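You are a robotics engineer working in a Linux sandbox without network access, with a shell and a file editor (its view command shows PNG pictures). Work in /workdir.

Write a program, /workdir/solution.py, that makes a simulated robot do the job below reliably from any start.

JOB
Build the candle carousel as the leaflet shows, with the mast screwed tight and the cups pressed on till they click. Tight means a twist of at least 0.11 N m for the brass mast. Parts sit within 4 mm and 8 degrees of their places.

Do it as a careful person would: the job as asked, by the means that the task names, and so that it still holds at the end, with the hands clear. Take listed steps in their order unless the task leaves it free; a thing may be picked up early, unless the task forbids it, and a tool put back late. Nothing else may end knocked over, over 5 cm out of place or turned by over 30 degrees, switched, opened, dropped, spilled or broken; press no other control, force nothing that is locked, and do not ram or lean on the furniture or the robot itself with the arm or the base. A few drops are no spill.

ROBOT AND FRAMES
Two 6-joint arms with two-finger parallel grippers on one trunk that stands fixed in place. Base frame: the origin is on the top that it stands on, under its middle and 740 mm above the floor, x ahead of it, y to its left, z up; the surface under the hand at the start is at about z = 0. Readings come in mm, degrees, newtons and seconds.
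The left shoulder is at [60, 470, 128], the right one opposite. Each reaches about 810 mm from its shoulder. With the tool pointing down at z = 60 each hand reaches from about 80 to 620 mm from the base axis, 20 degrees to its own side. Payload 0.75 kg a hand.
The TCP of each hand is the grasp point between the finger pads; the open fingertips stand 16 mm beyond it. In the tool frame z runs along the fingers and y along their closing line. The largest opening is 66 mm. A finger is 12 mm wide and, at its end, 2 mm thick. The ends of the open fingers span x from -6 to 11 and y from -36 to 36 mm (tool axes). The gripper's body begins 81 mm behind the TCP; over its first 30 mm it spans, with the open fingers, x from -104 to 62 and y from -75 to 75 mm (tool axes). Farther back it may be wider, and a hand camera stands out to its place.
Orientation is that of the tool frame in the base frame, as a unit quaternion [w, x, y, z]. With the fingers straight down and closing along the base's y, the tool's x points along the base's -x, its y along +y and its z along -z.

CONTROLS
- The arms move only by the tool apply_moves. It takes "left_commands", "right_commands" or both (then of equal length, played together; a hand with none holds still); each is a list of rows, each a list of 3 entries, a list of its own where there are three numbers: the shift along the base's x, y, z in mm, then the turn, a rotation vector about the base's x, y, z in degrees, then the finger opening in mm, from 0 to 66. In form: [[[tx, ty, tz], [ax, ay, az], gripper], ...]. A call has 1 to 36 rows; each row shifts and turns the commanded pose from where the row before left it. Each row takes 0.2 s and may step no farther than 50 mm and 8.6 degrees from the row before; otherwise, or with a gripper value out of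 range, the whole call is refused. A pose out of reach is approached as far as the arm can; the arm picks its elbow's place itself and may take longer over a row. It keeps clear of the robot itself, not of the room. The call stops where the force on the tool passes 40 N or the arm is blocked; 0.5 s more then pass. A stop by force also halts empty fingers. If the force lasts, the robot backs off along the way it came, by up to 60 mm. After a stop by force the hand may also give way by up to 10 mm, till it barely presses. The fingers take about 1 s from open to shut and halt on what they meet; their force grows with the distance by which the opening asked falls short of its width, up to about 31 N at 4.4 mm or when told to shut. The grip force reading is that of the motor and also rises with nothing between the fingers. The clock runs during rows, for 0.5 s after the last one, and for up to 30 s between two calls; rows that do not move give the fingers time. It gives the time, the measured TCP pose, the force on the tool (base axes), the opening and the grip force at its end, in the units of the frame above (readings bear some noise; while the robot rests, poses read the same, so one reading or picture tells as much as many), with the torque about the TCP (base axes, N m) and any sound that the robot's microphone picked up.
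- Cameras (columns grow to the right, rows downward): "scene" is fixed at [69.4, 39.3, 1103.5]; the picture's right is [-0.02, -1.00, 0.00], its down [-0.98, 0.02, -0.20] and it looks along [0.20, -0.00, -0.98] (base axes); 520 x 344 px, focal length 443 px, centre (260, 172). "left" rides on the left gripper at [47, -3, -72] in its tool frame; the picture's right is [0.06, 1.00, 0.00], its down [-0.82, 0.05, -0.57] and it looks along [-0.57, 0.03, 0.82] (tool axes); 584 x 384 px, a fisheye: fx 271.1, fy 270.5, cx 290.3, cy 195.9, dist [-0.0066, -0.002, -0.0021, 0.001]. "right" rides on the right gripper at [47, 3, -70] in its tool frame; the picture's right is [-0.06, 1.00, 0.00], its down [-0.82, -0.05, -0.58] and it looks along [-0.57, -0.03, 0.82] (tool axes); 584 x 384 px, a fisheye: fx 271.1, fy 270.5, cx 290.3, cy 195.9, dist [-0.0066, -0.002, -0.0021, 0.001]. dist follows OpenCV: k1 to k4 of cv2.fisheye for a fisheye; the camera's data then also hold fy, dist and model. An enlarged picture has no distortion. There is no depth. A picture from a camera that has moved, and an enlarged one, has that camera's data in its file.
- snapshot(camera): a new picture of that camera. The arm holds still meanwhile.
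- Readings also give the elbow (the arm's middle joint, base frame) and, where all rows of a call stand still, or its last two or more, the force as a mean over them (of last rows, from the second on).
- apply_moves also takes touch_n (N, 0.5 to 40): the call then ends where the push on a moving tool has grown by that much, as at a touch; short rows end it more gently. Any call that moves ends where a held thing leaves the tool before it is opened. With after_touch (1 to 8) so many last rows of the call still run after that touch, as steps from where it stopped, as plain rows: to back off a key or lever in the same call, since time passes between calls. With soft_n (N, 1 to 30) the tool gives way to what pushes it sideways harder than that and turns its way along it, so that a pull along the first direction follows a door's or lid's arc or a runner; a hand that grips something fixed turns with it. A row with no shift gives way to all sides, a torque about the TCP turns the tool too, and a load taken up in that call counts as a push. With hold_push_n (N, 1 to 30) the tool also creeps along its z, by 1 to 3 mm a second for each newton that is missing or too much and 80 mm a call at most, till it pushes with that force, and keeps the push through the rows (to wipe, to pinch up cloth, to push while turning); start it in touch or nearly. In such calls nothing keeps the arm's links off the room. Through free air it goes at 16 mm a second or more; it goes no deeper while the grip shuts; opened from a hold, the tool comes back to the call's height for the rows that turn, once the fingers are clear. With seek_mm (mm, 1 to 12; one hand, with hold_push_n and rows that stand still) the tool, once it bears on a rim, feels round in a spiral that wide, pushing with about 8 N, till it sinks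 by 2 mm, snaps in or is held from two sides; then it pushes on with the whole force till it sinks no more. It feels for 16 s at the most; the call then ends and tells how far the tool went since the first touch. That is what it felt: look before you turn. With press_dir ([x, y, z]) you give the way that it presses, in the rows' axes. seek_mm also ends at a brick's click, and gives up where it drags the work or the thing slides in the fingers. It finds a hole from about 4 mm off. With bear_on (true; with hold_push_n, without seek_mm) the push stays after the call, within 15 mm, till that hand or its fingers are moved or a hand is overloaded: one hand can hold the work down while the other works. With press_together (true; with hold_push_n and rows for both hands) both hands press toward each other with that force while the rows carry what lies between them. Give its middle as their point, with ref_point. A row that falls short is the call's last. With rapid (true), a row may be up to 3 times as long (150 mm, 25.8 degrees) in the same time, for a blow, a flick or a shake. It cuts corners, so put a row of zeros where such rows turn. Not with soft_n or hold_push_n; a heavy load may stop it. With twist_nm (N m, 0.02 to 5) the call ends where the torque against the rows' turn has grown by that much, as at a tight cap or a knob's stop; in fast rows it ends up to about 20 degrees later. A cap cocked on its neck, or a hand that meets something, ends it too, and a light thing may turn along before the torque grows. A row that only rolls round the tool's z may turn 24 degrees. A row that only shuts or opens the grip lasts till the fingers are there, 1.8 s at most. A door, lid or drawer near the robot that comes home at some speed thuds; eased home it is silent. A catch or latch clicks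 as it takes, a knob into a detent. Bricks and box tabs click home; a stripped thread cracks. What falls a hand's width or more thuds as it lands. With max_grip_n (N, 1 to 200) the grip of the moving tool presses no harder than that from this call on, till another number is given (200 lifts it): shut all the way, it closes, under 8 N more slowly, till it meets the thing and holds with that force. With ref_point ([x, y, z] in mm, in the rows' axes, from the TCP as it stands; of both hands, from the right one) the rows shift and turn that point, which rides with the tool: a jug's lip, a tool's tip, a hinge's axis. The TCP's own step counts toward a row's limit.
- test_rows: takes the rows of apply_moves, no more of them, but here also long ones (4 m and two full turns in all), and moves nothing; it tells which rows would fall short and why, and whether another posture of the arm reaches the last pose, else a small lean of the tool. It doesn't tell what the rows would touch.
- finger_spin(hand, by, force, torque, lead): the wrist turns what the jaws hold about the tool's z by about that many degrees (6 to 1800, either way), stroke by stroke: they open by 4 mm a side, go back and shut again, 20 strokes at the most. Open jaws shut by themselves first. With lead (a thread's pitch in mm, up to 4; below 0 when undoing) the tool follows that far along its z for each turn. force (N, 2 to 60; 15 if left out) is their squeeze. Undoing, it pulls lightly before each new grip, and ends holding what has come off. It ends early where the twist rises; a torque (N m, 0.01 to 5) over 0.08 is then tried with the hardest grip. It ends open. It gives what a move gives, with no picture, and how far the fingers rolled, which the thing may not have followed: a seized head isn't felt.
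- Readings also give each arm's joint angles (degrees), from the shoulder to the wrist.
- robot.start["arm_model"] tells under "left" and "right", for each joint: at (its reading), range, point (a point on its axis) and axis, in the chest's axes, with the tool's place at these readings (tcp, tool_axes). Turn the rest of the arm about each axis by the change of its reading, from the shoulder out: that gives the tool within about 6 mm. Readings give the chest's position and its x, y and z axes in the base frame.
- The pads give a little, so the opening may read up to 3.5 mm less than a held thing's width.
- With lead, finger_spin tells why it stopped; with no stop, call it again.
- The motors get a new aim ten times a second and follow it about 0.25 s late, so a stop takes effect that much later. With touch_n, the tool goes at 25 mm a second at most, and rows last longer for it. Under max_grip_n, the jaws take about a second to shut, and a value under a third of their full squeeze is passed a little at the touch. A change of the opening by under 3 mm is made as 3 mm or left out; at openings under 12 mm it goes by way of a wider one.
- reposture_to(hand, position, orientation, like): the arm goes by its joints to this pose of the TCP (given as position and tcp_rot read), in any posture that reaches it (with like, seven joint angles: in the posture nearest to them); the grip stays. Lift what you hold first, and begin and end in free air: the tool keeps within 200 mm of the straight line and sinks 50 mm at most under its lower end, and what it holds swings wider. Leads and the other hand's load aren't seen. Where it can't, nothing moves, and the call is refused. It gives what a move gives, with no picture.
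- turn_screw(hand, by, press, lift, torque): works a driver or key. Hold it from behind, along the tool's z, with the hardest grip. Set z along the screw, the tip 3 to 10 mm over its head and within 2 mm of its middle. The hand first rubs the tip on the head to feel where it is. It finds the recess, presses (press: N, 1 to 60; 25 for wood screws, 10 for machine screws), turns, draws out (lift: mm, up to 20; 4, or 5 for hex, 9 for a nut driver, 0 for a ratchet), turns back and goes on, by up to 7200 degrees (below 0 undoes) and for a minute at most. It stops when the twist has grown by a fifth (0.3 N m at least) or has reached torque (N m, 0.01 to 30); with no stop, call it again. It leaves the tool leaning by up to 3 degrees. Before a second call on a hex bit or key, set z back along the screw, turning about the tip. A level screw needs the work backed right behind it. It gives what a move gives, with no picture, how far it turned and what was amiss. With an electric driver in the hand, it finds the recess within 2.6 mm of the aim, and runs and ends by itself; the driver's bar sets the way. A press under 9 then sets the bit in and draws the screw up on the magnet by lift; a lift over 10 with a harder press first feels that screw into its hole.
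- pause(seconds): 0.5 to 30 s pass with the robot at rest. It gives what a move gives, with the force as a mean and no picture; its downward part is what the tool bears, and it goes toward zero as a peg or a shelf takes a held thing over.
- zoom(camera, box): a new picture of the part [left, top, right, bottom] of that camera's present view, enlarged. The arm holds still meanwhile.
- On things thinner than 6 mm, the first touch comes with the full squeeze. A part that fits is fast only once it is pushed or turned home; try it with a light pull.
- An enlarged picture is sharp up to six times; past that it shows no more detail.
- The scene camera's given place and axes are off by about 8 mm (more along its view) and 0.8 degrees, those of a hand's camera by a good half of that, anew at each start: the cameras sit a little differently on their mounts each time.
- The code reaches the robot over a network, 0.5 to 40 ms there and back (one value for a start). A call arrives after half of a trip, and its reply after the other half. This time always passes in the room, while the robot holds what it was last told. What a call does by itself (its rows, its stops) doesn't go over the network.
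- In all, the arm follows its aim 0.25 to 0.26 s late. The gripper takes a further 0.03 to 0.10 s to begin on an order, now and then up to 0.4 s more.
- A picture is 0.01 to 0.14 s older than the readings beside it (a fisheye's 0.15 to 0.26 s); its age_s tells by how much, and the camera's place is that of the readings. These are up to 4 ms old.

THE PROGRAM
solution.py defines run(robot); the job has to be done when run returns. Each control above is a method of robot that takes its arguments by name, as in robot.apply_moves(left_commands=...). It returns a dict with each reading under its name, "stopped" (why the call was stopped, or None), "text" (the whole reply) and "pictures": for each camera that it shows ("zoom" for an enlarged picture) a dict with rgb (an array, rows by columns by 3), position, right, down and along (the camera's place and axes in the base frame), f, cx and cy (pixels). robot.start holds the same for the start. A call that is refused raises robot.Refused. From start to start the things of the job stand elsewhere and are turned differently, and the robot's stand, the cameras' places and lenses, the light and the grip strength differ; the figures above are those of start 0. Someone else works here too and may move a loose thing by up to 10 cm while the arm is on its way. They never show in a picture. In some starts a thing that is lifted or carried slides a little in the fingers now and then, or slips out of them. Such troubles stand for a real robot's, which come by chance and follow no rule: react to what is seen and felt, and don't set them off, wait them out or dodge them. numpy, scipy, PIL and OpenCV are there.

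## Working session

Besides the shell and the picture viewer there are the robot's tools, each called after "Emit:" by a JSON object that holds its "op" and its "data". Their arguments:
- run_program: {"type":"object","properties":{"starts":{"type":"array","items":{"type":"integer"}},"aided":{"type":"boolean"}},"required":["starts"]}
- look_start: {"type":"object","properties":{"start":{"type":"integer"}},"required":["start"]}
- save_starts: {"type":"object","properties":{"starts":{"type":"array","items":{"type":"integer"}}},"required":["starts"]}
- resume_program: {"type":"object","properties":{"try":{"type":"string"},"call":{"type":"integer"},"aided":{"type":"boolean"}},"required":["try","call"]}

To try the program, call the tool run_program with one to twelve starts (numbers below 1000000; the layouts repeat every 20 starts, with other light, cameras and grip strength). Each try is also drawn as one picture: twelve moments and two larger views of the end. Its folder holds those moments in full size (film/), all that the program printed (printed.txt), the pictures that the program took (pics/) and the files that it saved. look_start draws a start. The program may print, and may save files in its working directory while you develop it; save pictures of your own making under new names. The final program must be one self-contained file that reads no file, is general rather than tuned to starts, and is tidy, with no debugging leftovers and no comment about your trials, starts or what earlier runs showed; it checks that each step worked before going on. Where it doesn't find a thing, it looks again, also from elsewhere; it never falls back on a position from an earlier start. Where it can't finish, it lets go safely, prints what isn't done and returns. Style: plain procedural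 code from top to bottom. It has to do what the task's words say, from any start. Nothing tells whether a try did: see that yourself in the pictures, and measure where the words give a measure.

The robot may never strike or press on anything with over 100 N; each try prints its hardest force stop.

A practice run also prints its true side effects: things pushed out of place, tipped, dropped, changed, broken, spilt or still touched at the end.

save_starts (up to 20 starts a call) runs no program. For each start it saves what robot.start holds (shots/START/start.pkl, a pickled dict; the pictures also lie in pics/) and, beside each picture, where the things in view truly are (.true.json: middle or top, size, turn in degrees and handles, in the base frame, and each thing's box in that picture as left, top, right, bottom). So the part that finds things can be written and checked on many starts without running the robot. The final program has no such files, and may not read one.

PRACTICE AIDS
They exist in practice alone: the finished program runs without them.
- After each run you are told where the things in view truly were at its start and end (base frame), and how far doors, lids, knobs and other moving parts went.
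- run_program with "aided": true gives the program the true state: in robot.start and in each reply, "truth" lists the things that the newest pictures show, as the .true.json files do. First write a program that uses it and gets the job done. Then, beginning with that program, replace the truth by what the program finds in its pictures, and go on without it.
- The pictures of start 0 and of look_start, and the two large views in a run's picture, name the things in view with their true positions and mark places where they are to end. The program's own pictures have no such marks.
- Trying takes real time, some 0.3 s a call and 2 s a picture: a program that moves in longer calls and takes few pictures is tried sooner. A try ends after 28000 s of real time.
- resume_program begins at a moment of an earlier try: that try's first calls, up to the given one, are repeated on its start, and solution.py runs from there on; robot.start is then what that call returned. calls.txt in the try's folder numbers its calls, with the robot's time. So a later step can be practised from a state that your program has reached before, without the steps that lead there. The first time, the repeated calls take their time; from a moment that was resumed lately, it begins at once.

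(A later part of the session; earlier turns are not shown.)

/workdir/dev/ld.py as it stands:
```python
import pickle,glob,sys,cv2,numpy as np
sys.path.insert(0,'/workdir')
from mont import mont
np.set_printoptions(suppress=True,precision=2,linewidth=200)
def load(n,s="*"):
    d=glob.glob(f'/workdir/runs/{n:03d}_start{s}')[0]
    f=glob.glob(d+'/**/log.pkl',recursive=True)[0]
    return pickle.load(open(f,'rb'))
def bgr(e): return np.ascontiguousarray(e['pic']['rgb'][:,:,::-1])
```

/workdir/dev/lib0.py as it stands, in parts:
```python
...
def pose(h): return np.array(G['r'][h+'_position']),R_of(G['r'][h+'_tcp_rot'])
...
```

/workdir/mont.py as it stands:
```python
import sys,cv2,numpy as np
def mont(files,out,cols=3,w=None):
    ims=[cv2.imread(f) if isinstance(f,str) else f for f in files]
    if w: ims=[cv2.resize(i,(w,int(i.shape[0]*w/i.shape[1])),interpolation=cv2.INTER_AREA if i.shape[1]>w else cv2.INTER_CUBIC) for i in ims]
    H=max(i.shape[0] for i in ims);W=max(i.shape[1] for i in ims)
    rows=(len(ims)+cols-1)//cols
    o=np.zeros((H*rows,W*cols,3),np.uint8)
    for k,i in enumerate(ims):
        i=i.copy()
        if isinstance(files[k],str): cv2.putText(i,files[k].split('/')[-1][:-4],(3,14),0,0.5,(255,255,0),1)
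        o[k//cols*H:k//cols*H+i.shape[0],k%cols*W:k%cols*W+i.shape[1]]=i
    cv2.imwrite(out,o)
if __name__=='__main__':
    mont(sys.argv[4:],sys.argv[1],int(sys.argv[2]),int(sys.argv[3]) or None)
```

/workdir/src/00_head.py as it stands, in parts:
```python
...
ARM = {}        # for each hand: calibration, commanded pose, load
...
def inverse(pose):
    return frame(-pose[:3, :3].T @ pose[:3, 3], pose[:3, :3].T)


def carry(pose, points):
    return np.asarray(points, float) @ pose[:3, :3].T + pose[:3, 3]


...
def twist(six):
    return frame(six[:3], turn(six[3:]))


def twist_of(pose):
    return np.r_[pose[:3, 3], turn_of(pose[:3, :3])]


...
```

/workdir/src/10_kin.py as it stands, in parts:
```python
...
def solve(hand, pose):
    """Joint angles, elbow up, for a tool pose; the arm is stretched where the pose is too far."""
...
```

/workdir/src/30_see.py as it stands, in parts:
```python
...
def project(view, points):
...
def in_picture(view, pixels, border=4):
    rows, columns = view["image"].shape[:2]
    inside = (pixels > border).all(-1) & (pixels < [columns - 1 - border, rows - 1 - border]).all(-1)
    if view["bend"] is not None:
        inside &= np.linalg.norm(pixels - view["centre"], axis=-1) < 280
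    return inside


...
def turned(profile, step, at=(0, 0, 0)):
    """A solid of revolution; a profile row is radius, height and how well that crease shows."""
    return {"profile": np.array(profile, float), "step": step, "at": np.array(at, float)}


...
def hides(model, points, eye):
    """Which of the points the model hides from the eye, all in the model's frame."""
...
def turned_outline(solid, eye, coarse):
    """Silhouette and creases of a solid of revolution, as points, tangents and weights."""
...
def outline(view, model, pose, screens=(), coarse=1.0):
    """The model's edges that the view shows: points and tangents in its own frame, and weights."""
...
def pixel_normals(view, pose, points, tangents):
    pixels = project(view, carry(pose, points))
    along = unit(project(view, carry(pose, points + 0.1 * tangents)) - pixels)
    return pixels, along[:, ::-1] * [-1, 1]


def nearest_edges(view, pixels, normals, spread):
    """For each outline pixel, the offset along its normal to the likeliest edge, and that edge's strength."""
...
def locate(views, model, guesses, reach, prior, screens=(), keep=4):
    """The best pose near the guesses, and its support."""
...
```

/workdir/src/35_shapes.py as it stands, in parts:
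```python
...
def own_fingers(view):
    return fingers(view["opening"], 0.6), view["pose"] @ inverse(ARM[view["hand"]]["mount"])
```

Emit:
{"op": "run_program", "data": {"starts": [12], "aided": true}}

```text
start 12: the program ran to its end; ended at 175 s after 120 calls; force stops 0; side effects: none; picture: runs/010_start12/film.png
truly, at the start (base frame, mm): chime candle middle [375.0, -140.0, 53.0], turned -90.0 degrees; chime candle middle [375.0, -190.0, 53.0], turned -90.0 degrees; chime candle middle [375.0, -240.0, 53.0], turned -90.0 degrees; brass fan wheel middle [355.0, 245.0, 29.0], turned -90.0 degrees; red star middle [215.0, 250.0, 43.0], turned -90.0 degrees; brass mast middle [245.0, 145.0, 84.0], turned -90.0 degrees; brass candle cup middle [300.0, -194.0, 24.0], turned 49.0 degrees; brass candle cup middle [160.0, -222.0, 24.0], turned -33.0 degrees; brass candle cup middle [185.0, -45.0, 24.0], turned 60.0 degrees; red iron base middle [305.0, 10.0, 21.0], turned -90.0 degrees; green work board middle [395.0, 10.0, 18.0], turned -90.0 degrees; leaflet middle [549.0, 10.0, 142.0], turned -90.0 degrees
truly, at the end (base frame, mm): chime candle middle [375.0, -140.0, 53.0], turned -90.0 degrees; chime candle middle [375.0, -190.0, 53.0], turned -90.0 degrees; chime candle middle [375.0, -240.0, 53.0], turned -90.0 degrees; brass fan wheel middle [355.0, 245.0, 29.0], turned -90.0 degrees; red star middle [215.0, 250.0, 43.0], turned -90.0 degrees; brass mast middle [245.0, 145.0, 84.0], turned -90.0 degrees; brass candle cup middle [300.0, -194.0, 24.0], turned 49.0 degrees; brass candle cup middle [160.0, -222.0, 24.0], turned -33.0 degrees; brass candle cup middle [185.0, -45.0, 24.0], turned 60.0 degrees; red iron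 base middle [305.0, 10.0, 21.0], turned -90.0 degrees; green work board middle [395.0, 10.0, 18.0], turned -90.0 degrees; leaflet middle [549.0, 10.0, 142.0], turned -90.0 degrees
left True [ 48.48  -4.08 -74.65]
left 55 15 sup 0.87 [ 4.79  4.4  -2.    1.11 -1.02 -1.61] rms 0.16
left -10 10 sup 0.81 [ 2.62  1.51  1.05  0.31 -0.37  0.24] rms 0.25
left 5 30 sup 0.90 [ 0.02  0.06 -0.6   0.15  0.03 -0.15] rms 0.27
left 115 15 sup 0.91 [ 0.31 -1.03  0.28 -0.1  -0.05  0.11] rms 0.30
left 80 30 sup 0.88 [ 0.81 -0.03 -0.08  0.08 -0.02  0.14] rms 0.34
left 55 0 sup 0.87 [ 0.37  0.01  0.14  0.2  -0.17  0.03] rms 0.37
skip 140 -10
right True [ 42.01   4.85 -66.45]
right 55 15 sup 0.81 [11.61 -4.9  -1.16 -1.66 -1.41 -1.43] rms 0.46
right -10 10 sup 0.83 [ 1.95  1.14  2.43  0.02 -0.03 -0.05] rms 0.50
right 5 30 sup 0.89 [-0.36  0.59 -0.62 -0.29  0.33 -0.09] rms 0.52
right 115 15 sup 0.83 [-0.62 -0.18 -0.73 -0.17 -0.27 -0.13] rms 0.54
right 80 30 sup 0.91 [-0.02  0.2  -0.64 -0.14 -0.3  -0.12] rms 0.56
right 55 0 sup 0.84 [ 0.11 -0.22  0.33 -0.31 -0.05 -0.02] rms 0.56
skip 140 -10
[311.22  10.71   9.69   0.     0.    -0.09]
[ 0.82 -0.19 -0.19 -1.31 -0.54 -0.5   0.1  -0.07] [ 0.89 -1.38 -3.55 -0.13  0.49 -0.  ] [ 0.06  0.05 -0.14 -0.09  0.39 -0.03]
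[-1.22 -0.36  0.07  2.76 -0.82 -3.45  0.14 -0.03] [-6.8   2.62  4.77  0.05 -0.16 -0.07] [ 0.09 -0.05 -0.15 -0.07 -0.09  0.11]
{'base': array([311.22,  10.71,   9.69]), 'candle 1': array([ 381.22, -139.29,   15.69]), 'candle 2': array([ 381.22, -189.29,   15.69]), 'candle 3': array([ 381.22, -239.29,   15.69]), 'fan': array([361.22, 245.71,   9.69]), 'star': array([221.22, 250.71,  13.69]), 'mast': array([251.22, 145.71,   9.69]), 'cup 1': array([ 306.22, -193.29,    9.69]), 'cup 2': array([ 166.22, -221.29,    9.69]), 'cup 3': array([191.22, -44.29,   9.69]), 'rack': array([ 381.22, -189.29,    9.69]), 'block': array([221.22, 250.71,   9.69])}
cup 2 30 40 300 True
cup 2 90 0 170 True
cup 2 150 40 170 True
candle 3 10 40 170 True
candle 3 60 0 170 True
candle 3 100 40 170 True
rack 0 40 170 True
rack 60 0 170 True
mast -100 40 170 True
mast -40 0 170 True
mast 10 40 170 True
mast -150 0 170 True
fan -90 40 170 True
fan -30 0 170 True
fan -140 30 170 True
fan 10 0 170 True
star -90 40 300 True
star -10 0 170 True
star -150 0 170 True
real time 132 calls 120
```

```bash
cd /workdir/dev; python3 -c "
from ld import *
L=load(10,12)
V=[(i,v) for i,v in enumerate(L) if v['tag'] not in('','fing','base')]
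ims=[]
for i,v in V:
    im=np.ascontiguousarray(v['image'][:,:,::-1]); cv2.putText(im,str(i)+' '+v['tag'],(5,30),0,1,(255,255,0),2); ims.append(im)
mont(ims,'../view/a.png',8,250)
print(len(ims))
"; ls ../runs/010_start12
```

```text
31
calls.txt
film
film.png
log.pkl
pics
printed.txt
solution.py
state_50.pkl
```

View /workdir/view/a.png

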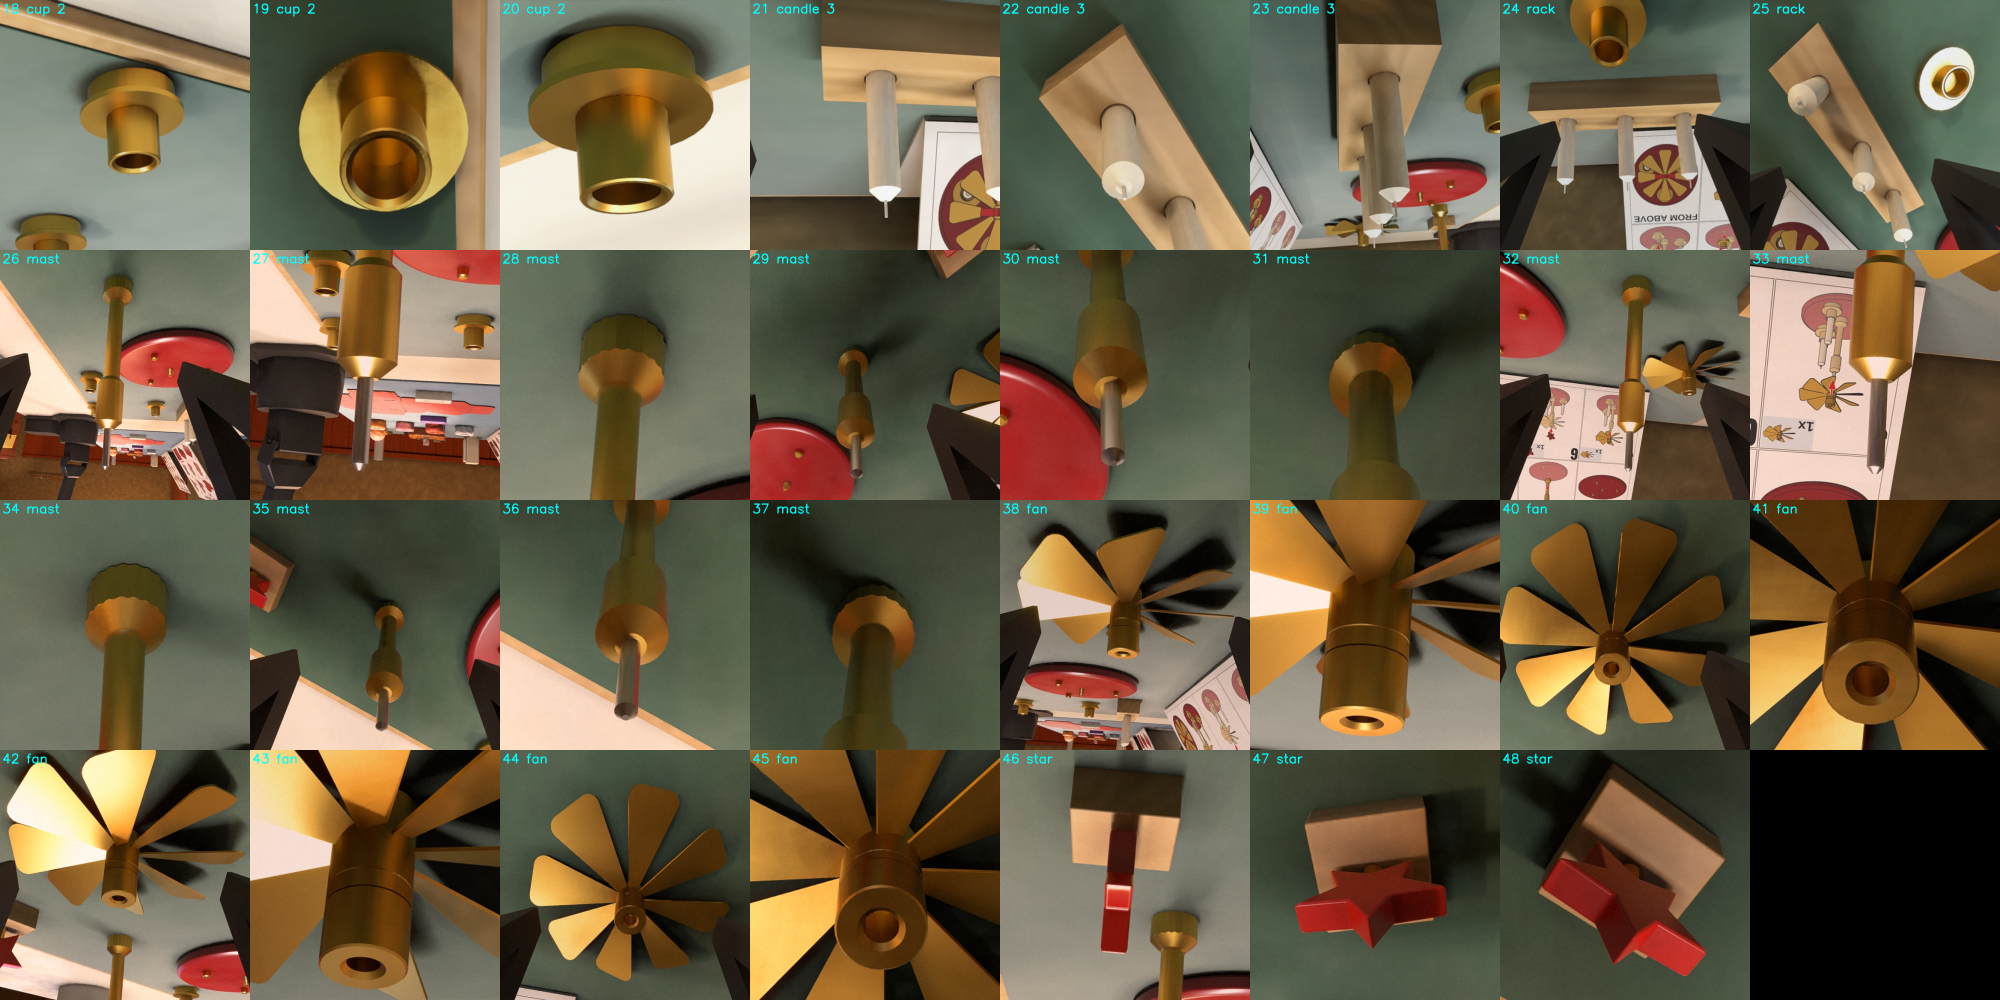

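```bash
cd /workdir/dev; cat > core.py <<'EOF'
import glob,pickle,sys
sys.path.insert(0,'/workdir')
from mont import mont
exec(''.join(open(f).read() for f in sorted(glob.glob('/workdir/src/*.py'))))
np.set_printoptions(suppress=True,precision=2,linewidth=200)
def load(n,s="*"):
    d=glob.glob(f'/workdir/runs/{n:03d}_start{s}')[0]
    L=pickle.load(open(d+'/log.pkl','rb'))
    return L
def use(v):
    ARM.setdefault(v['hand'],{})['mount']=v['mount']
    return dict(v,image=v['image'].astype(np.float32))
def draw(v,model,pose,screens=(),scale=1.0,im=None,color=None):
    if im is None: im=cv2.resize(np.ascontiguousarray(v['image'][:,:,::-1]).astype(np.uint8),None,fx=scale,fy=scale,interpolation=cv2.INTER_CUBIC)
    p,t,w=outline(v,model,pose,screens)
    if len(p):
        px,n=pixel_normals(v,pose,p,t); off,st=nearest_edges(v,px,n,1.5)
        for u,o,s in zip(px,off,st): cv2.circle(im,tuple(np.round(((u+.5)*scale-.5)*8).astype(int)),8,color or ((0,255,0) if abs(o)<0.9 and s>0.02 else (255,255,0)),-1,cv2.LINE_AA,3)
    return im
def raw(v,model,pose):
    eye=carry(inverse(pose),v['pose'][:3,3])
    parts=[turned_outline(s,eye,1.0) if 'profile' in s else (s['points'],s['tangents'],np.ones(len(s['points']))) for s in model]
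    return eye,[np.concatenate(c) for c in zip(*parts)]
def fitshape(views,shape,par,free,pose,spreads=(10,8,6,4,3,2,2,1.5,1.5),own=None,leeway=(0.6,0.6,0.6,0.3,0.3,0.3),common=(5,5,5,0.01,0.01,0.01),screens=lambda v:[own_fingers(v)]):
    par=dict(par); own=own or [pose.copy() for v in views]; n=len(views); k=len(free)
    for sp in spreads:
        H=np.zeros((k+6*n+6,)*2); g=np.zeros(k+6*n+6); model=shape(par); tot=[]
        for i,(v,P) in enumerate(zip(views,own)):
            v=use(v)
            eye,(p,t,w)=raw(v,model,P)
            keep=in_picture(v,project(v,carry(P,p)))&~hides(model,p,eye)
            for s,pl in screens(v): keep&=~hides(s,carry(inverse(pl)@P,p),carry(inverse(pl),v['pose'][:3,3]))
            px,nn=pixel_normals(v,P,p[keep],t[keep]); off,st=nearest_edges(v,px,nn,sp); J=np.zeros((len(px),len(g)))
            for j,f in enumerate(free):
                for e in (1e-3,-1e-3,1e-5):
                    p2=raw(v,shape({**par,f:par[f]+e}),P)[1][0]
                    if len(p2)==len(p): J[:,j]=((project(v,carry(P,p2[keep]))-px)*nn).sum(1)/e; break
            for j in range(6): J[:,k+6*i+j]=((project(v,carry(P@twist(np.eye(6)[j]*.01),p[keep]))-px)*nn).sum(1)/.01
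            ww=w[keep]*np.minimum(st/.04,1)/(1+(off/(0.7*sp))**2)**2
            H+=J.T@(ww[:,None]*J); g+=J.T@(ww*off); tot.append(np.mean((abs(off)<.9)&(st>.02)))
            d=twist_of(inverse(pose)@P); A=np.zeros((6,len(g))); A[:,k+6*i:k+6*i+6]=np.eye(6); A[:,-6:]=-np.eye(6); S=9/np.square(leeway)
            H+=A.T@(S[:,None]*A); g-=A.T@(S*d)
        H[range(k),range(k)]+=sp**2*2; H[range(-6,0),range(-6,0)]+=9/np.square(common)
        x=np.linalg.solve(H,g)
        for j,f in enumerate(free): par[f]+=x[j]
        own=[P@twist(x[k+6*i:k+6*i+6]) for i,P in enumerate(own)]; pose=pose@twist(x[-6:])
    print({a:round(float(b),2) for a,b in par.items()}); print('pose',twist_of(pose),'sup',np.round(tot,2))
    for P in own: print('   ',twist_of(inverse(pose)@P))
    return par,pose,own,[draw(use(v),shape(par),P,screens(use(v))) for v,P in zip(views,own)]
EOF
cat > s1.py <<'EOF'
from core import *
L=load(10,12)
def cup(p): return [turned([(0,0,0),(p['fr'],0,0),(p['fr'],p['f1'],-1),(19,p['f1'],0),(19,p['f2'],.5),(p['tr'],p['f3'],.3),(p['tr'],p['h']-p['c'],.5),(p['tr']-p['c'],p['h'],0),(p['ir']+p['ic'],p['h'],.5),(p['ir'],p['h']-p['ic2'],1),(p['ir'],14,0),(0,14,0)],.8)]
par=dict(fr=16,f1=9,f2=11,f3=11,tr=9.5,h=29,c=.6,ir=7,ic=1.2,ic2=1.2)
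P=L[18]['things']['cup 2']['pose']; V=L[18:21]
own=[locate([use(v)],cup(par),[P],10,(P,P,[5,5,5,.1,.1,.1]))[0] for v in V]
r=fitshape(V,cup,par,['fr','f1','f2','f3','tr','ir','ic','ic2','c'],P,own=own)
ims=r[3]
def candle(p): return [turned([(0,p['lo'],0),(p['r'],p['lo'],-1),(p['r'],p['s'],.5),(p['wr'],p['t'],0),(p['wr'],75,0),(0,75,0)],.8)]
par=dict(lo=22,r=6.25,s=62,wr=.7,t=67)
P=L[18]['things']['candle 3']['pose']; V=L[21:24]
own=[locate([use(v)],candle(par),[P],10,(P,P,[5,5,2,.1,.1,.1]))[0] for v in V]
r=fitshape(V,candle,par,['r','s','wr','t'],P,own=own,common=(5,5,.3,.01,.01,.01))
ims+=r[3]
mont(ims,'../view/a.png',3,584)
EOF
python3 s1.py
```

```text
{'fr': 15.89, 'f1': 8.82, 'f2': 10.83, 'f3': 11.01, 'tr': 9.48, 'h': 29.0, 'c': 0.52, 'ir': 6.97, 'ic': 1.19, 'ic2': 1.34}
pose [ 164.23 -220.17    9.22    0.      0.     -0.  ] sup [0.95 0.92 0.87]
    [ 0.08 -0.   -1.2  -0.13  0.34  0.  ]
    [ 0.28  0.12  0.76  0.13 -0.01 -0.  ]
    [-0.36 -0.11  0.45  0.07 -0.29 -0.  ]
{'lo': 22.0, 'r': 6.44, 's': 63.24, 'wr': 0.57, 't': 67.38}
pose [ 379.52 -239.3    17.14   -0.      0.     -0.  ] sup [0.64 0.39 0.59]
    [ 0.01 -0.37  0.06  0.03 -0.01 -0.  ]
    [ 0.44  0.42  0.41 -0.17  0.08  0.  ]
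    [-0.45 -0.05 -0.43  0.04 -0.14  0.  ]
```

View /workdir/view/a.png

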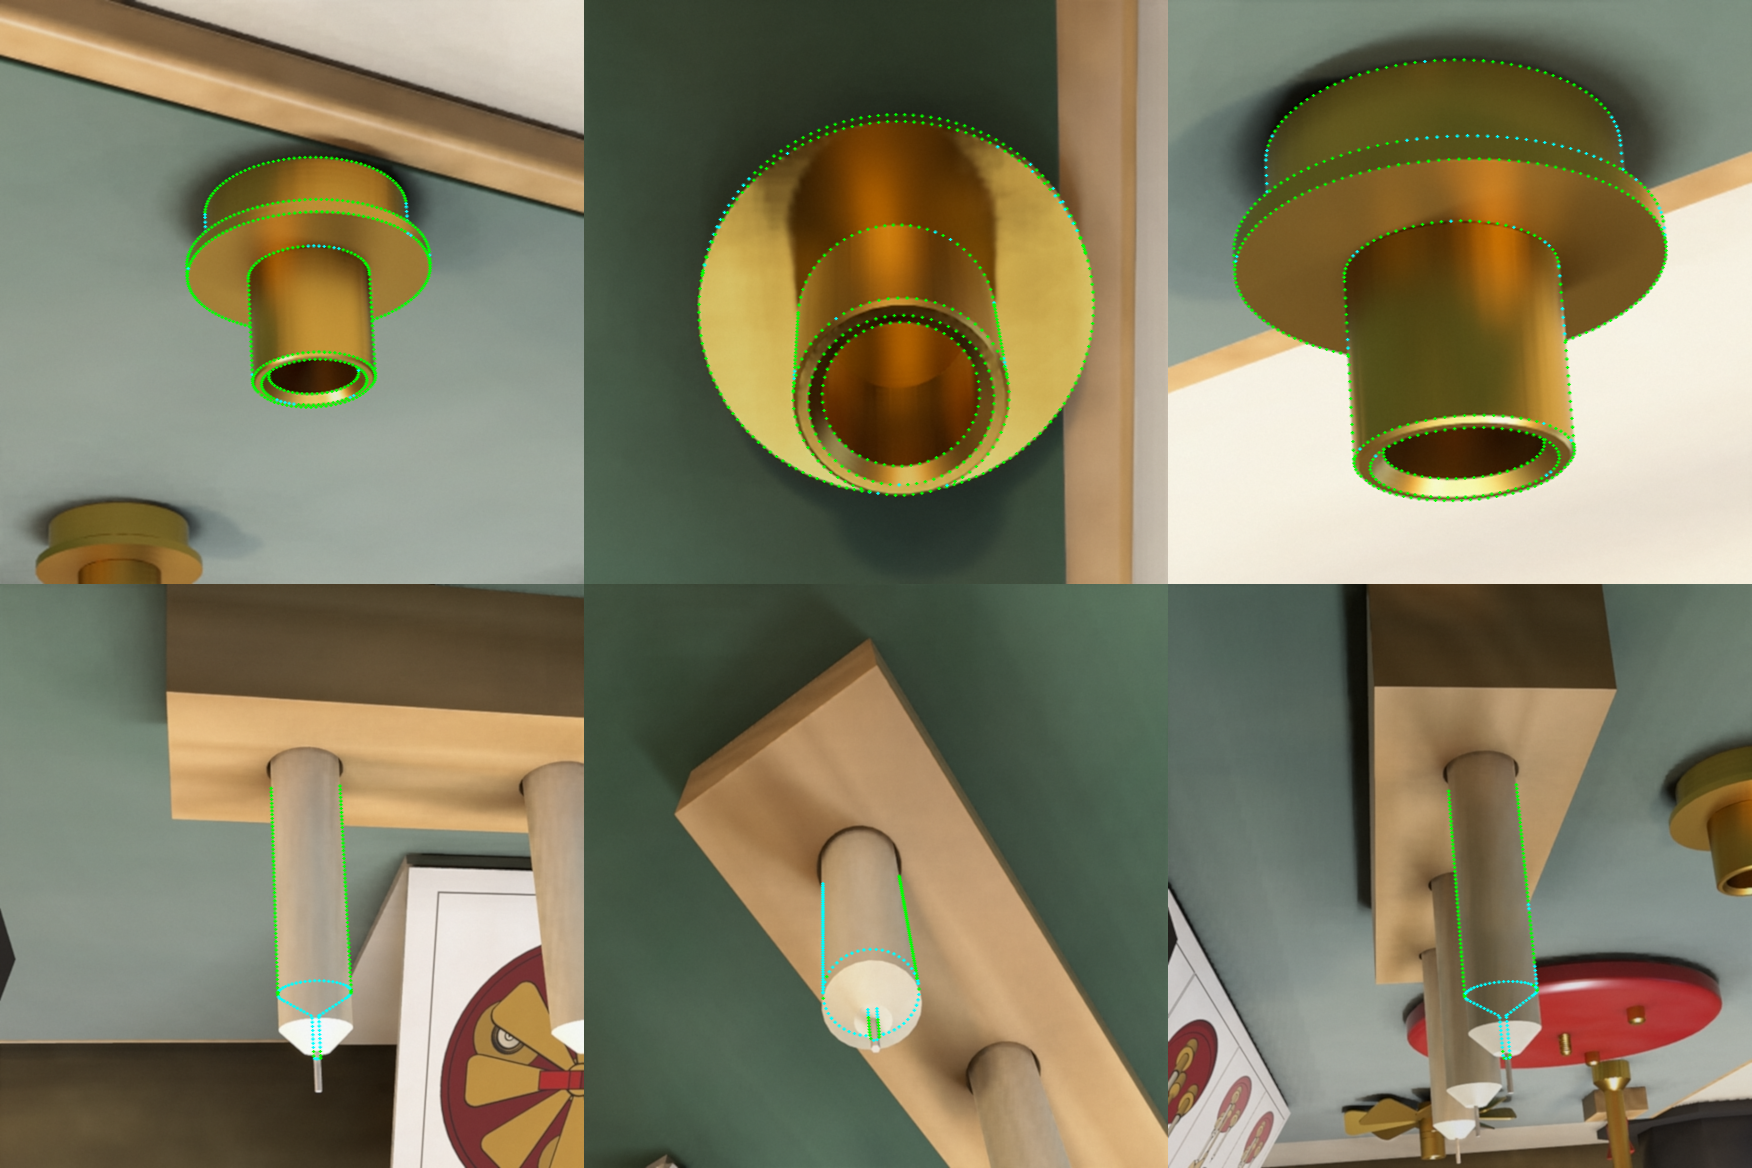

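```bash
cd /workdir/dev; cat > s1.py <<'EOF'
from core import *
L=load(10,12)
def candle(p): return [turned([(0,p['lo'],0),(p['r'],p['lo'],-1),(p['r'],p['s'],.5),(p['tr'],75,0.3),(p['wr'],75,0),(p['wr'],p['t'],0),(0,p['t'],0)],.8)]
par=dict(lo=20,r=6.3,s=71,wr=.6,tr=2.5,t=81)
P=L[18]['things']['candle 3']['pose']; V=L[21:24]
own=[locate([use(v)],candle(par),[P],10,(P,P,[5,5,2,.1,.1,.1]))[0] for v in V]
r=fitshape(V,candle,par,['r','s','wr','t','tr'],P,own=own,common=(5,5,3,.01,.01,.01))
ims=r[3]
def mast(p): return [turned([(0,0,0),(p['fr'],0,0),(p['fr'],p['f1'],.3),(p['sr'],p['f2'],.3),(p['sr'],p['g0'],-1),(p['gr'],p['g1'],0.3),(p['gr'],p['g2'],.5),(p['cr'],p['g3'],.3),(p['nr'],p['g3'],0),(p['nr'],p['n1'],.3),(p['tr'],150,0),(0,150,0)],.8)]
par=dict(fr=11.8,f1=10,f2=17,sr=5.5,g0=95,g1=98,gr=8,g2=124,cr=3,g3=130,nr=2,n1=148,tr=.3)
P=L[18]['things']['mast']['pose']; V=[L[i] for i in (26,29,32,35)]
own=[locate([use(v)],mast(par),[P],10,(P,P,[5,5,2,.1,.1,.1]))[0] for v in V]
r=fitshape(V,mast,par,list(par),P,own=own,common=(5,5,3,.01,.01,.01))
par=r[0]; V=L[26:38]; own=[o for o in r[2] for k in range(3)]
r=fitshape(V,mast,par,list(par),P,own=own,common=(5,5,3,.01,.01,.01),leeway=(.3,.3,.3,.1,.1,.1))
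ims+=[r[3][i] for i in (0,1,2,4,5,7,8,10,11)]
mont(ims,'../view/a.png',4,480)
EOF
python3 s1.py
```

```text
{'lo': 20.0, 'r': 6.41, 's': 70.9, 'wr': 0.56, 'tr': 2.44, 't': 81.73}
pose [ 379.3  -239.81   16.17   -0.     -0.     -0.  ] sup [0.93 0.9  0.91]
    [-0.11  0.06  0.07  0.02 -0.03 -0.  ]
    [ 0.25 -0.12 -0.02 -0.06 -0.08 -0.  ]
    [-0.15  0.06 -0.05  0.03 -0.21  0.  ]
{'fr': 12.24, 'f1': 9.43, 'f2': 16.23, 'sr': 5.93, 'g0': 94.24, 'g1': 96.14, 'gr': 9.47, 'g2': 125.11, 'cr': 2.79, 'g3': 130.78, 'nr': 2.39, 'n1': 150.73, 'tr': 1.06}
pose [250.32 145.19   4.12   0.    -0.     0.  ] sup [0.72 0.58 0.68 0.62]
    [ 0.38  0.09 -0.73 -0.09 -0.41  0.  ]
    [ 1.37 -0.44  1.04  0.21  0.23 -0.  ]
    [-0.36  0.56 -0.93  0.11  0.06 -0.  ]
    [-1.39 -0.21  0.63  0.16 -0.12 -0.  ]
{'fr': 12.12, 'f1': 10.08, 'f2': 16.58, 'sr': 5.98, 'g0': 94.18, 'g1': 95.16, 'gr': 9.43, 'g2': 124.16, 'cr': 2.52, 'g3': 130.28, 'nr': 2.47, 'n1': 150.82, 'tr': 0.98}
pose [250.29 145.46   4.54   0.03  -0.03   0.  ] sup [0.6  0.72 0.33 0.63 0.48 0.42 0.67 0.83 0.39 0.69 0.57 0.44]
    [ 0.08 -0.04 -0.22 -0.03 -0.17  0.  ]
    [-0.21  0.16 -0.2  -0.05 -0.13  0.  ]
    [ 0.18  0.15 -0.15 -0.01 -0.04  0.  ]
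    [ 0.27  0.03  0.04  0.05  0.   -0.  ]
    [ 0.71 -0.22  0.64  0.13  0.12 -0.  ]
    [ 1.06 -0.5   0.45  0.05  0.07 -0.  ]
    [-0.09  0.22 -0.38  0.03 -0.01  0.  ]
    [-0.13  0.08 -0.39  0.02 -0.02  0.  ]
    [-0.36  0.18 -0.34  0.01 -0.    0.  ]
    [-0.12  0.12 -0.06 -0.02 -0.02  0.  ]
    [-0.41  0.1   0.24  0.04 -0.06  0.  ]
    [-0.98 -0.28  0.36  0.02 -0.07 -0.  ]
```

View /workdir/view/a.png

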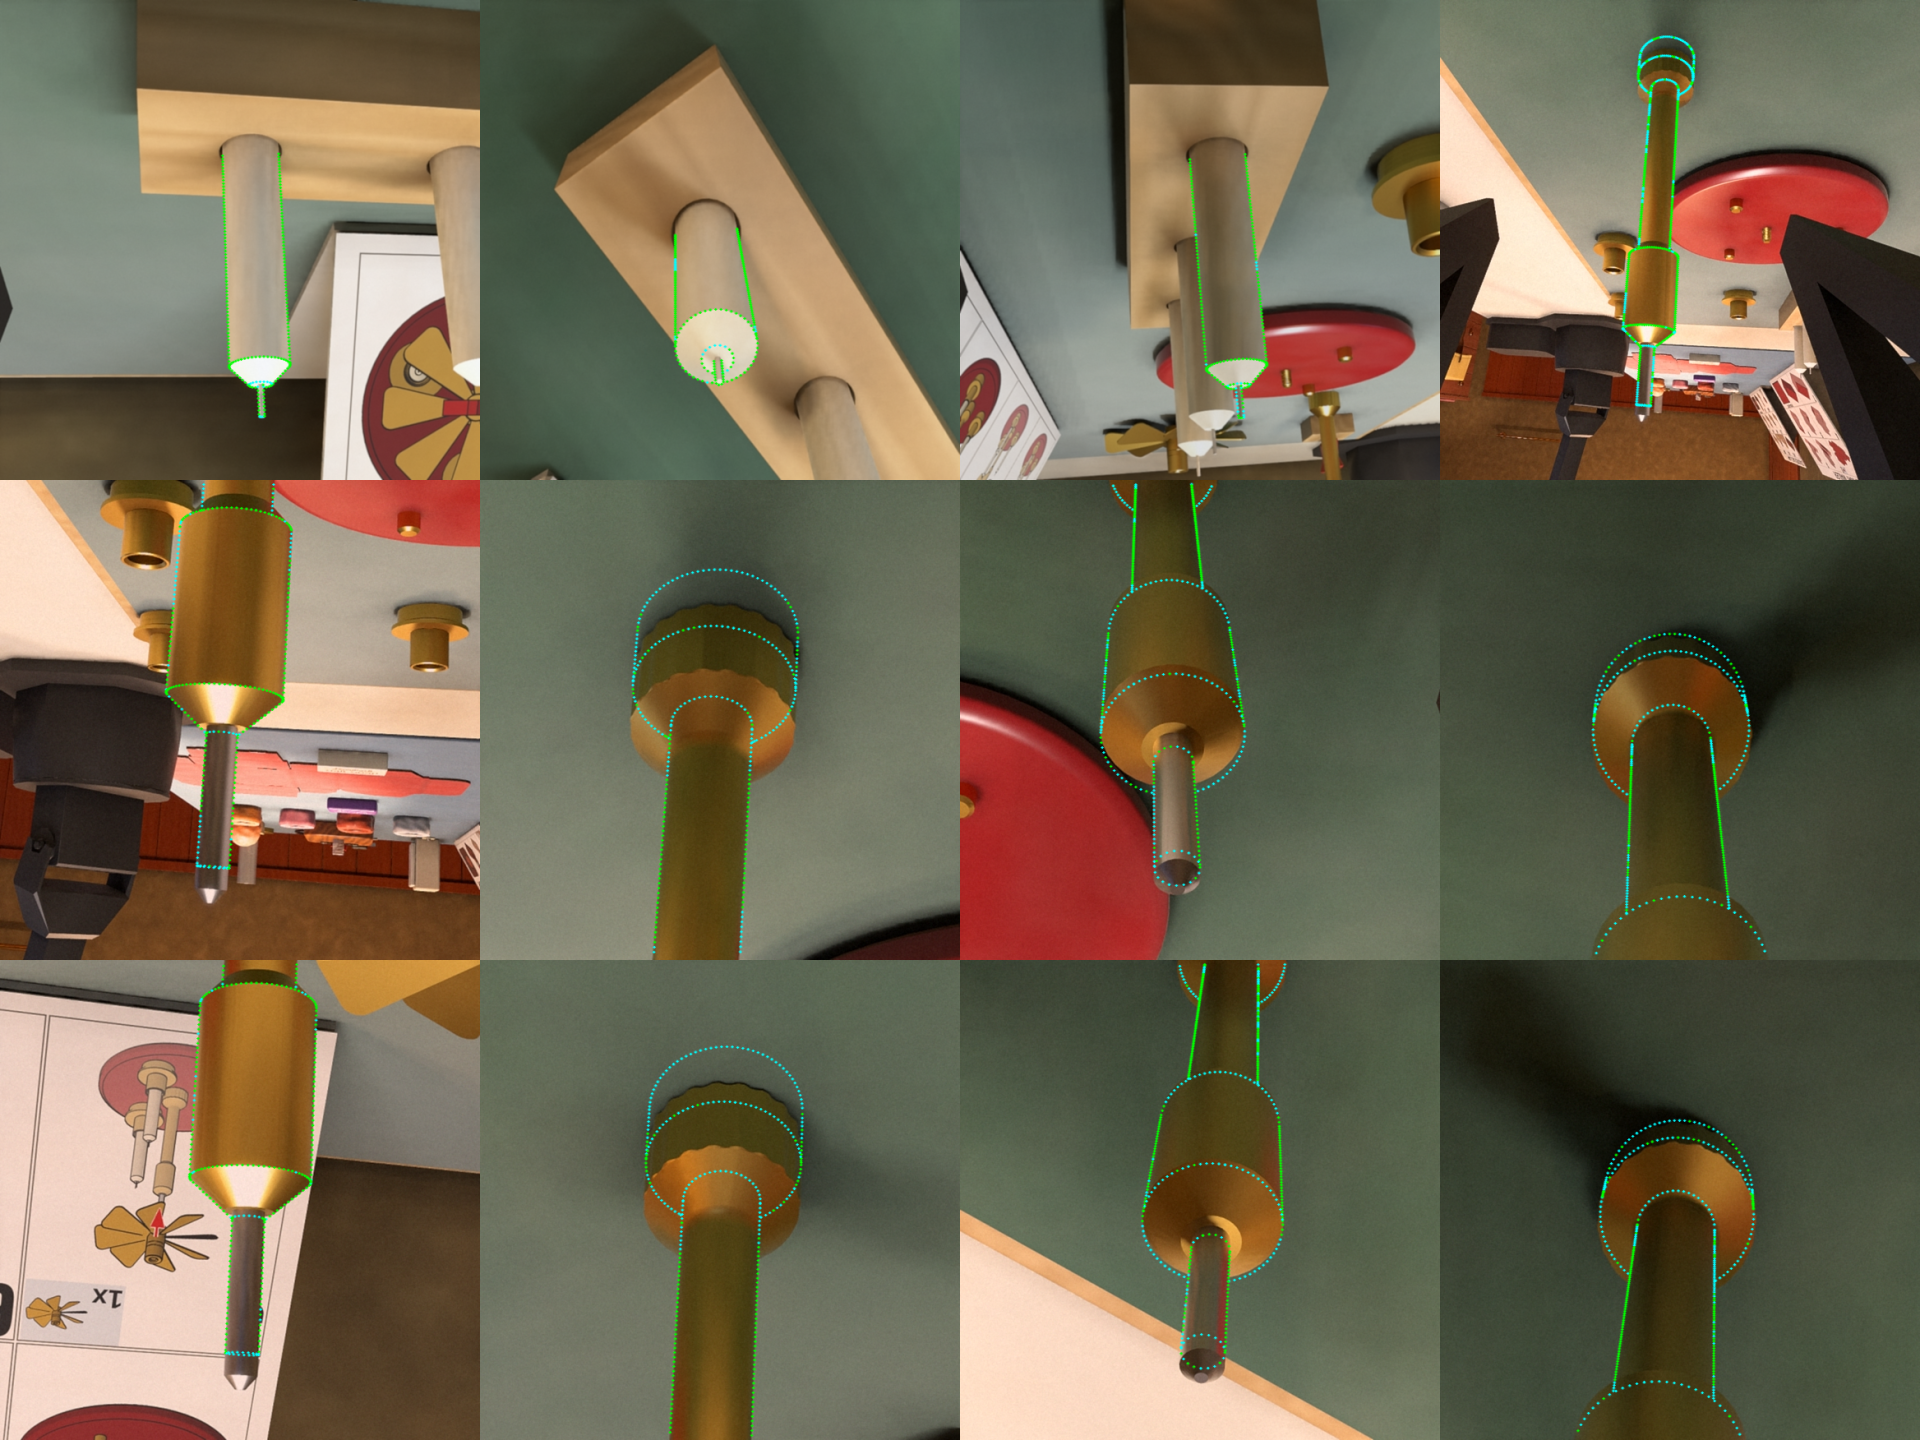

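```bash
cd /workdir/dev; cat > s1.py <<'EOF'
from core import *
L=load(10,12)
def mast(p): return [turned([(0,0,0),(p['fr'],0,0),(p['fr'],p['f1'],.3),(p['sr'],p['f2'],.3),(p['sr'],p['g0'],-1),(p['gr'],p['g1'],0.3),(p['gr'],p['g2'],.5),(p['cr'],p['g3'],.3),(p['nr'],p['g3'],0),(p['nr'],p['n1'],.3),(p['tr'],150,0),(0,150,0)],.8)]
par=dict(fr=11.8,f1=12,f2=18,sr=6,g0=86,g1=90,gr=9.5,g2=119,cr=4,g3=125,nr=2.5,n1=148,tr=.6)
P=L[18]['things']['mast']['pose']; V=[L[i] for i in (26,29,32,35)]
own=[locate([use(v)],mast(par),[P],10,(P,P,[5,5,1,.1,.1,.1]))[0] for v in V]
r=fitshape(V,mast,par,list(par),P,own=own,common=(5,5,1,.01,.01,.01))
par=r[0]; V=L[26:38]; own=[o for o in r[2] for k in range(3)]
r=fitshape(V,mast,par,list(par),P,own=own,common=(5,5,1,.01,.01,.01),leeway=(.3,.3,.3,.1,.1,.1))
ims=[r[3][i] for i in (0,1,2,4,5,8)]
def hub(p): return [turned([(0,p['lo'],0),(p['r'],p['lo'],-1),(p['r'],p['g'],1),(p['r']+1e-2,40-p['c'],.5),(p['r']-p['c'],40,0),(p['ir']+p['ic'],40,1),(p['ir'],40-p['ic2'],1),(p['ir'],30,0),(0,30,0)],.6)]
par=dict(lo=16,r=9,g=25,c=.5,ir=3,ic=1.5,ic2=1.5)
P=L[18]['things']['fan']['pose']; V=[L[i] for i in (39,41,43,45)]
own=[locate([use(v)],hub(par),[P],10,(P,P,[5,5,1,.1,.1,.1]))[0] for v in V]
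r=fitshape(V,hub,par,['r','g','c','ir','ic','ic2'],P,own=own,common=(5,5,3,.01,.01,.01))
ims+=r[3]
ims+=[np.ascontiguousarray(L[i]['image'][:,:,::-1]) for i in (40,44)]
mont(ims,'../view/a.png',4,480)
EOF
python3 s1.py
```

```text
{'fr': 12.05, 'f1': 11.41, 'f2': 17.66, 'sr': 5.88, 'g0': 85.03, 'g1': 88.88, 'gr': 9.37, 'g2': 117.97, 'cr': 3.97, 'g3': 122.96, 'nr': 2.41, 'n1': 147.98, 'tr': -0.23}
pose [250.48 145.63  10.53   0.    -0.01   0.  ] sup [0.91 0.9  0.89 0.89]
    [ 0.2  -0.21 -0.02 -0.05 -0.41  0.  ]
    [ 0.1  -0.06  0.3   0.08 -0.08  0.  ]
    [-0.06  0.2  -0.33  0.12  0.02  0.  ]
    [-0.23  0.07  0.09  0.08 -0.08 -0.  ]
{'fr': 12.07, 'f1': 11.48, 'f2': 17.41, 'sr': 5.93, 'g0': 85.0, 'g1': 88.94, 'gr': 9.42, 'g2': 117.97, 'cr': 3.97, 'g3': 122.95, 'nr': 2.46, 'n1': 147.97, 'tr': 0.03}
pose [250.36 145.65  10.56   0.03  -0.07   0.  ] sup [0.86 0.8  0.62 0.9  0.94 0.77 0.89 0.88 0.76 0.89 0.86 0.65]
    [ 0.14 -0.13 -0.02 -0.02 -0.21  0.  ]
    [-0.19  0.06 -0.01 -0.03 -0.14  0.  ]
    [ 0.16 -0.05  0.05 -0.01 -0.07  0.  ]
    [ 0.23 -0.11  0.12  0.06  0.   -0.  ]
    [ 0.16 -0.05  0.21  0.06 -0.   -0.  ]
    [ 0.13 -0.09  0.06  0.03  0.    0.  ]
    [-0.02  0.11 -0.26  0.06  0.01 -0.  ]
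    [-0.09 -0.03 -0.24  0.05 -0.01 -0.  ]
    [-0.14  0.08 -0.03  0.04  0.   -0.  ]
    [-0.14 -0.    0.    0.02 -0.02  0.  ]
    [-0.12  0.14  0.08  0.04 -0.02 -0.  ]
    [-0.11  0.07  0.04  0.02 -0.01 -0.  ]
{'lo': 16.0, 'r': 8.98, 'g': 25.96, 'c': 0.44, 'ir': 3.46, 'ic': 1.2, 'ic2': 1.26}
pose [359.76 246.24  10.58   0.    -0.01   0.  ] sup [0.97 0.91 0.96 0.87]
    [-0.14  0.09 -0.03  0.13 -0.26  0.  ]
    [ 0.11 -0.14  0.21  0.07  0.03 -0.  ]
    [-0.02 -0.1  -0.21  0.01 -0.27  0.  ]
    [ 0.04  0.14  0.03 -0.01  0.07  0.  ]
```

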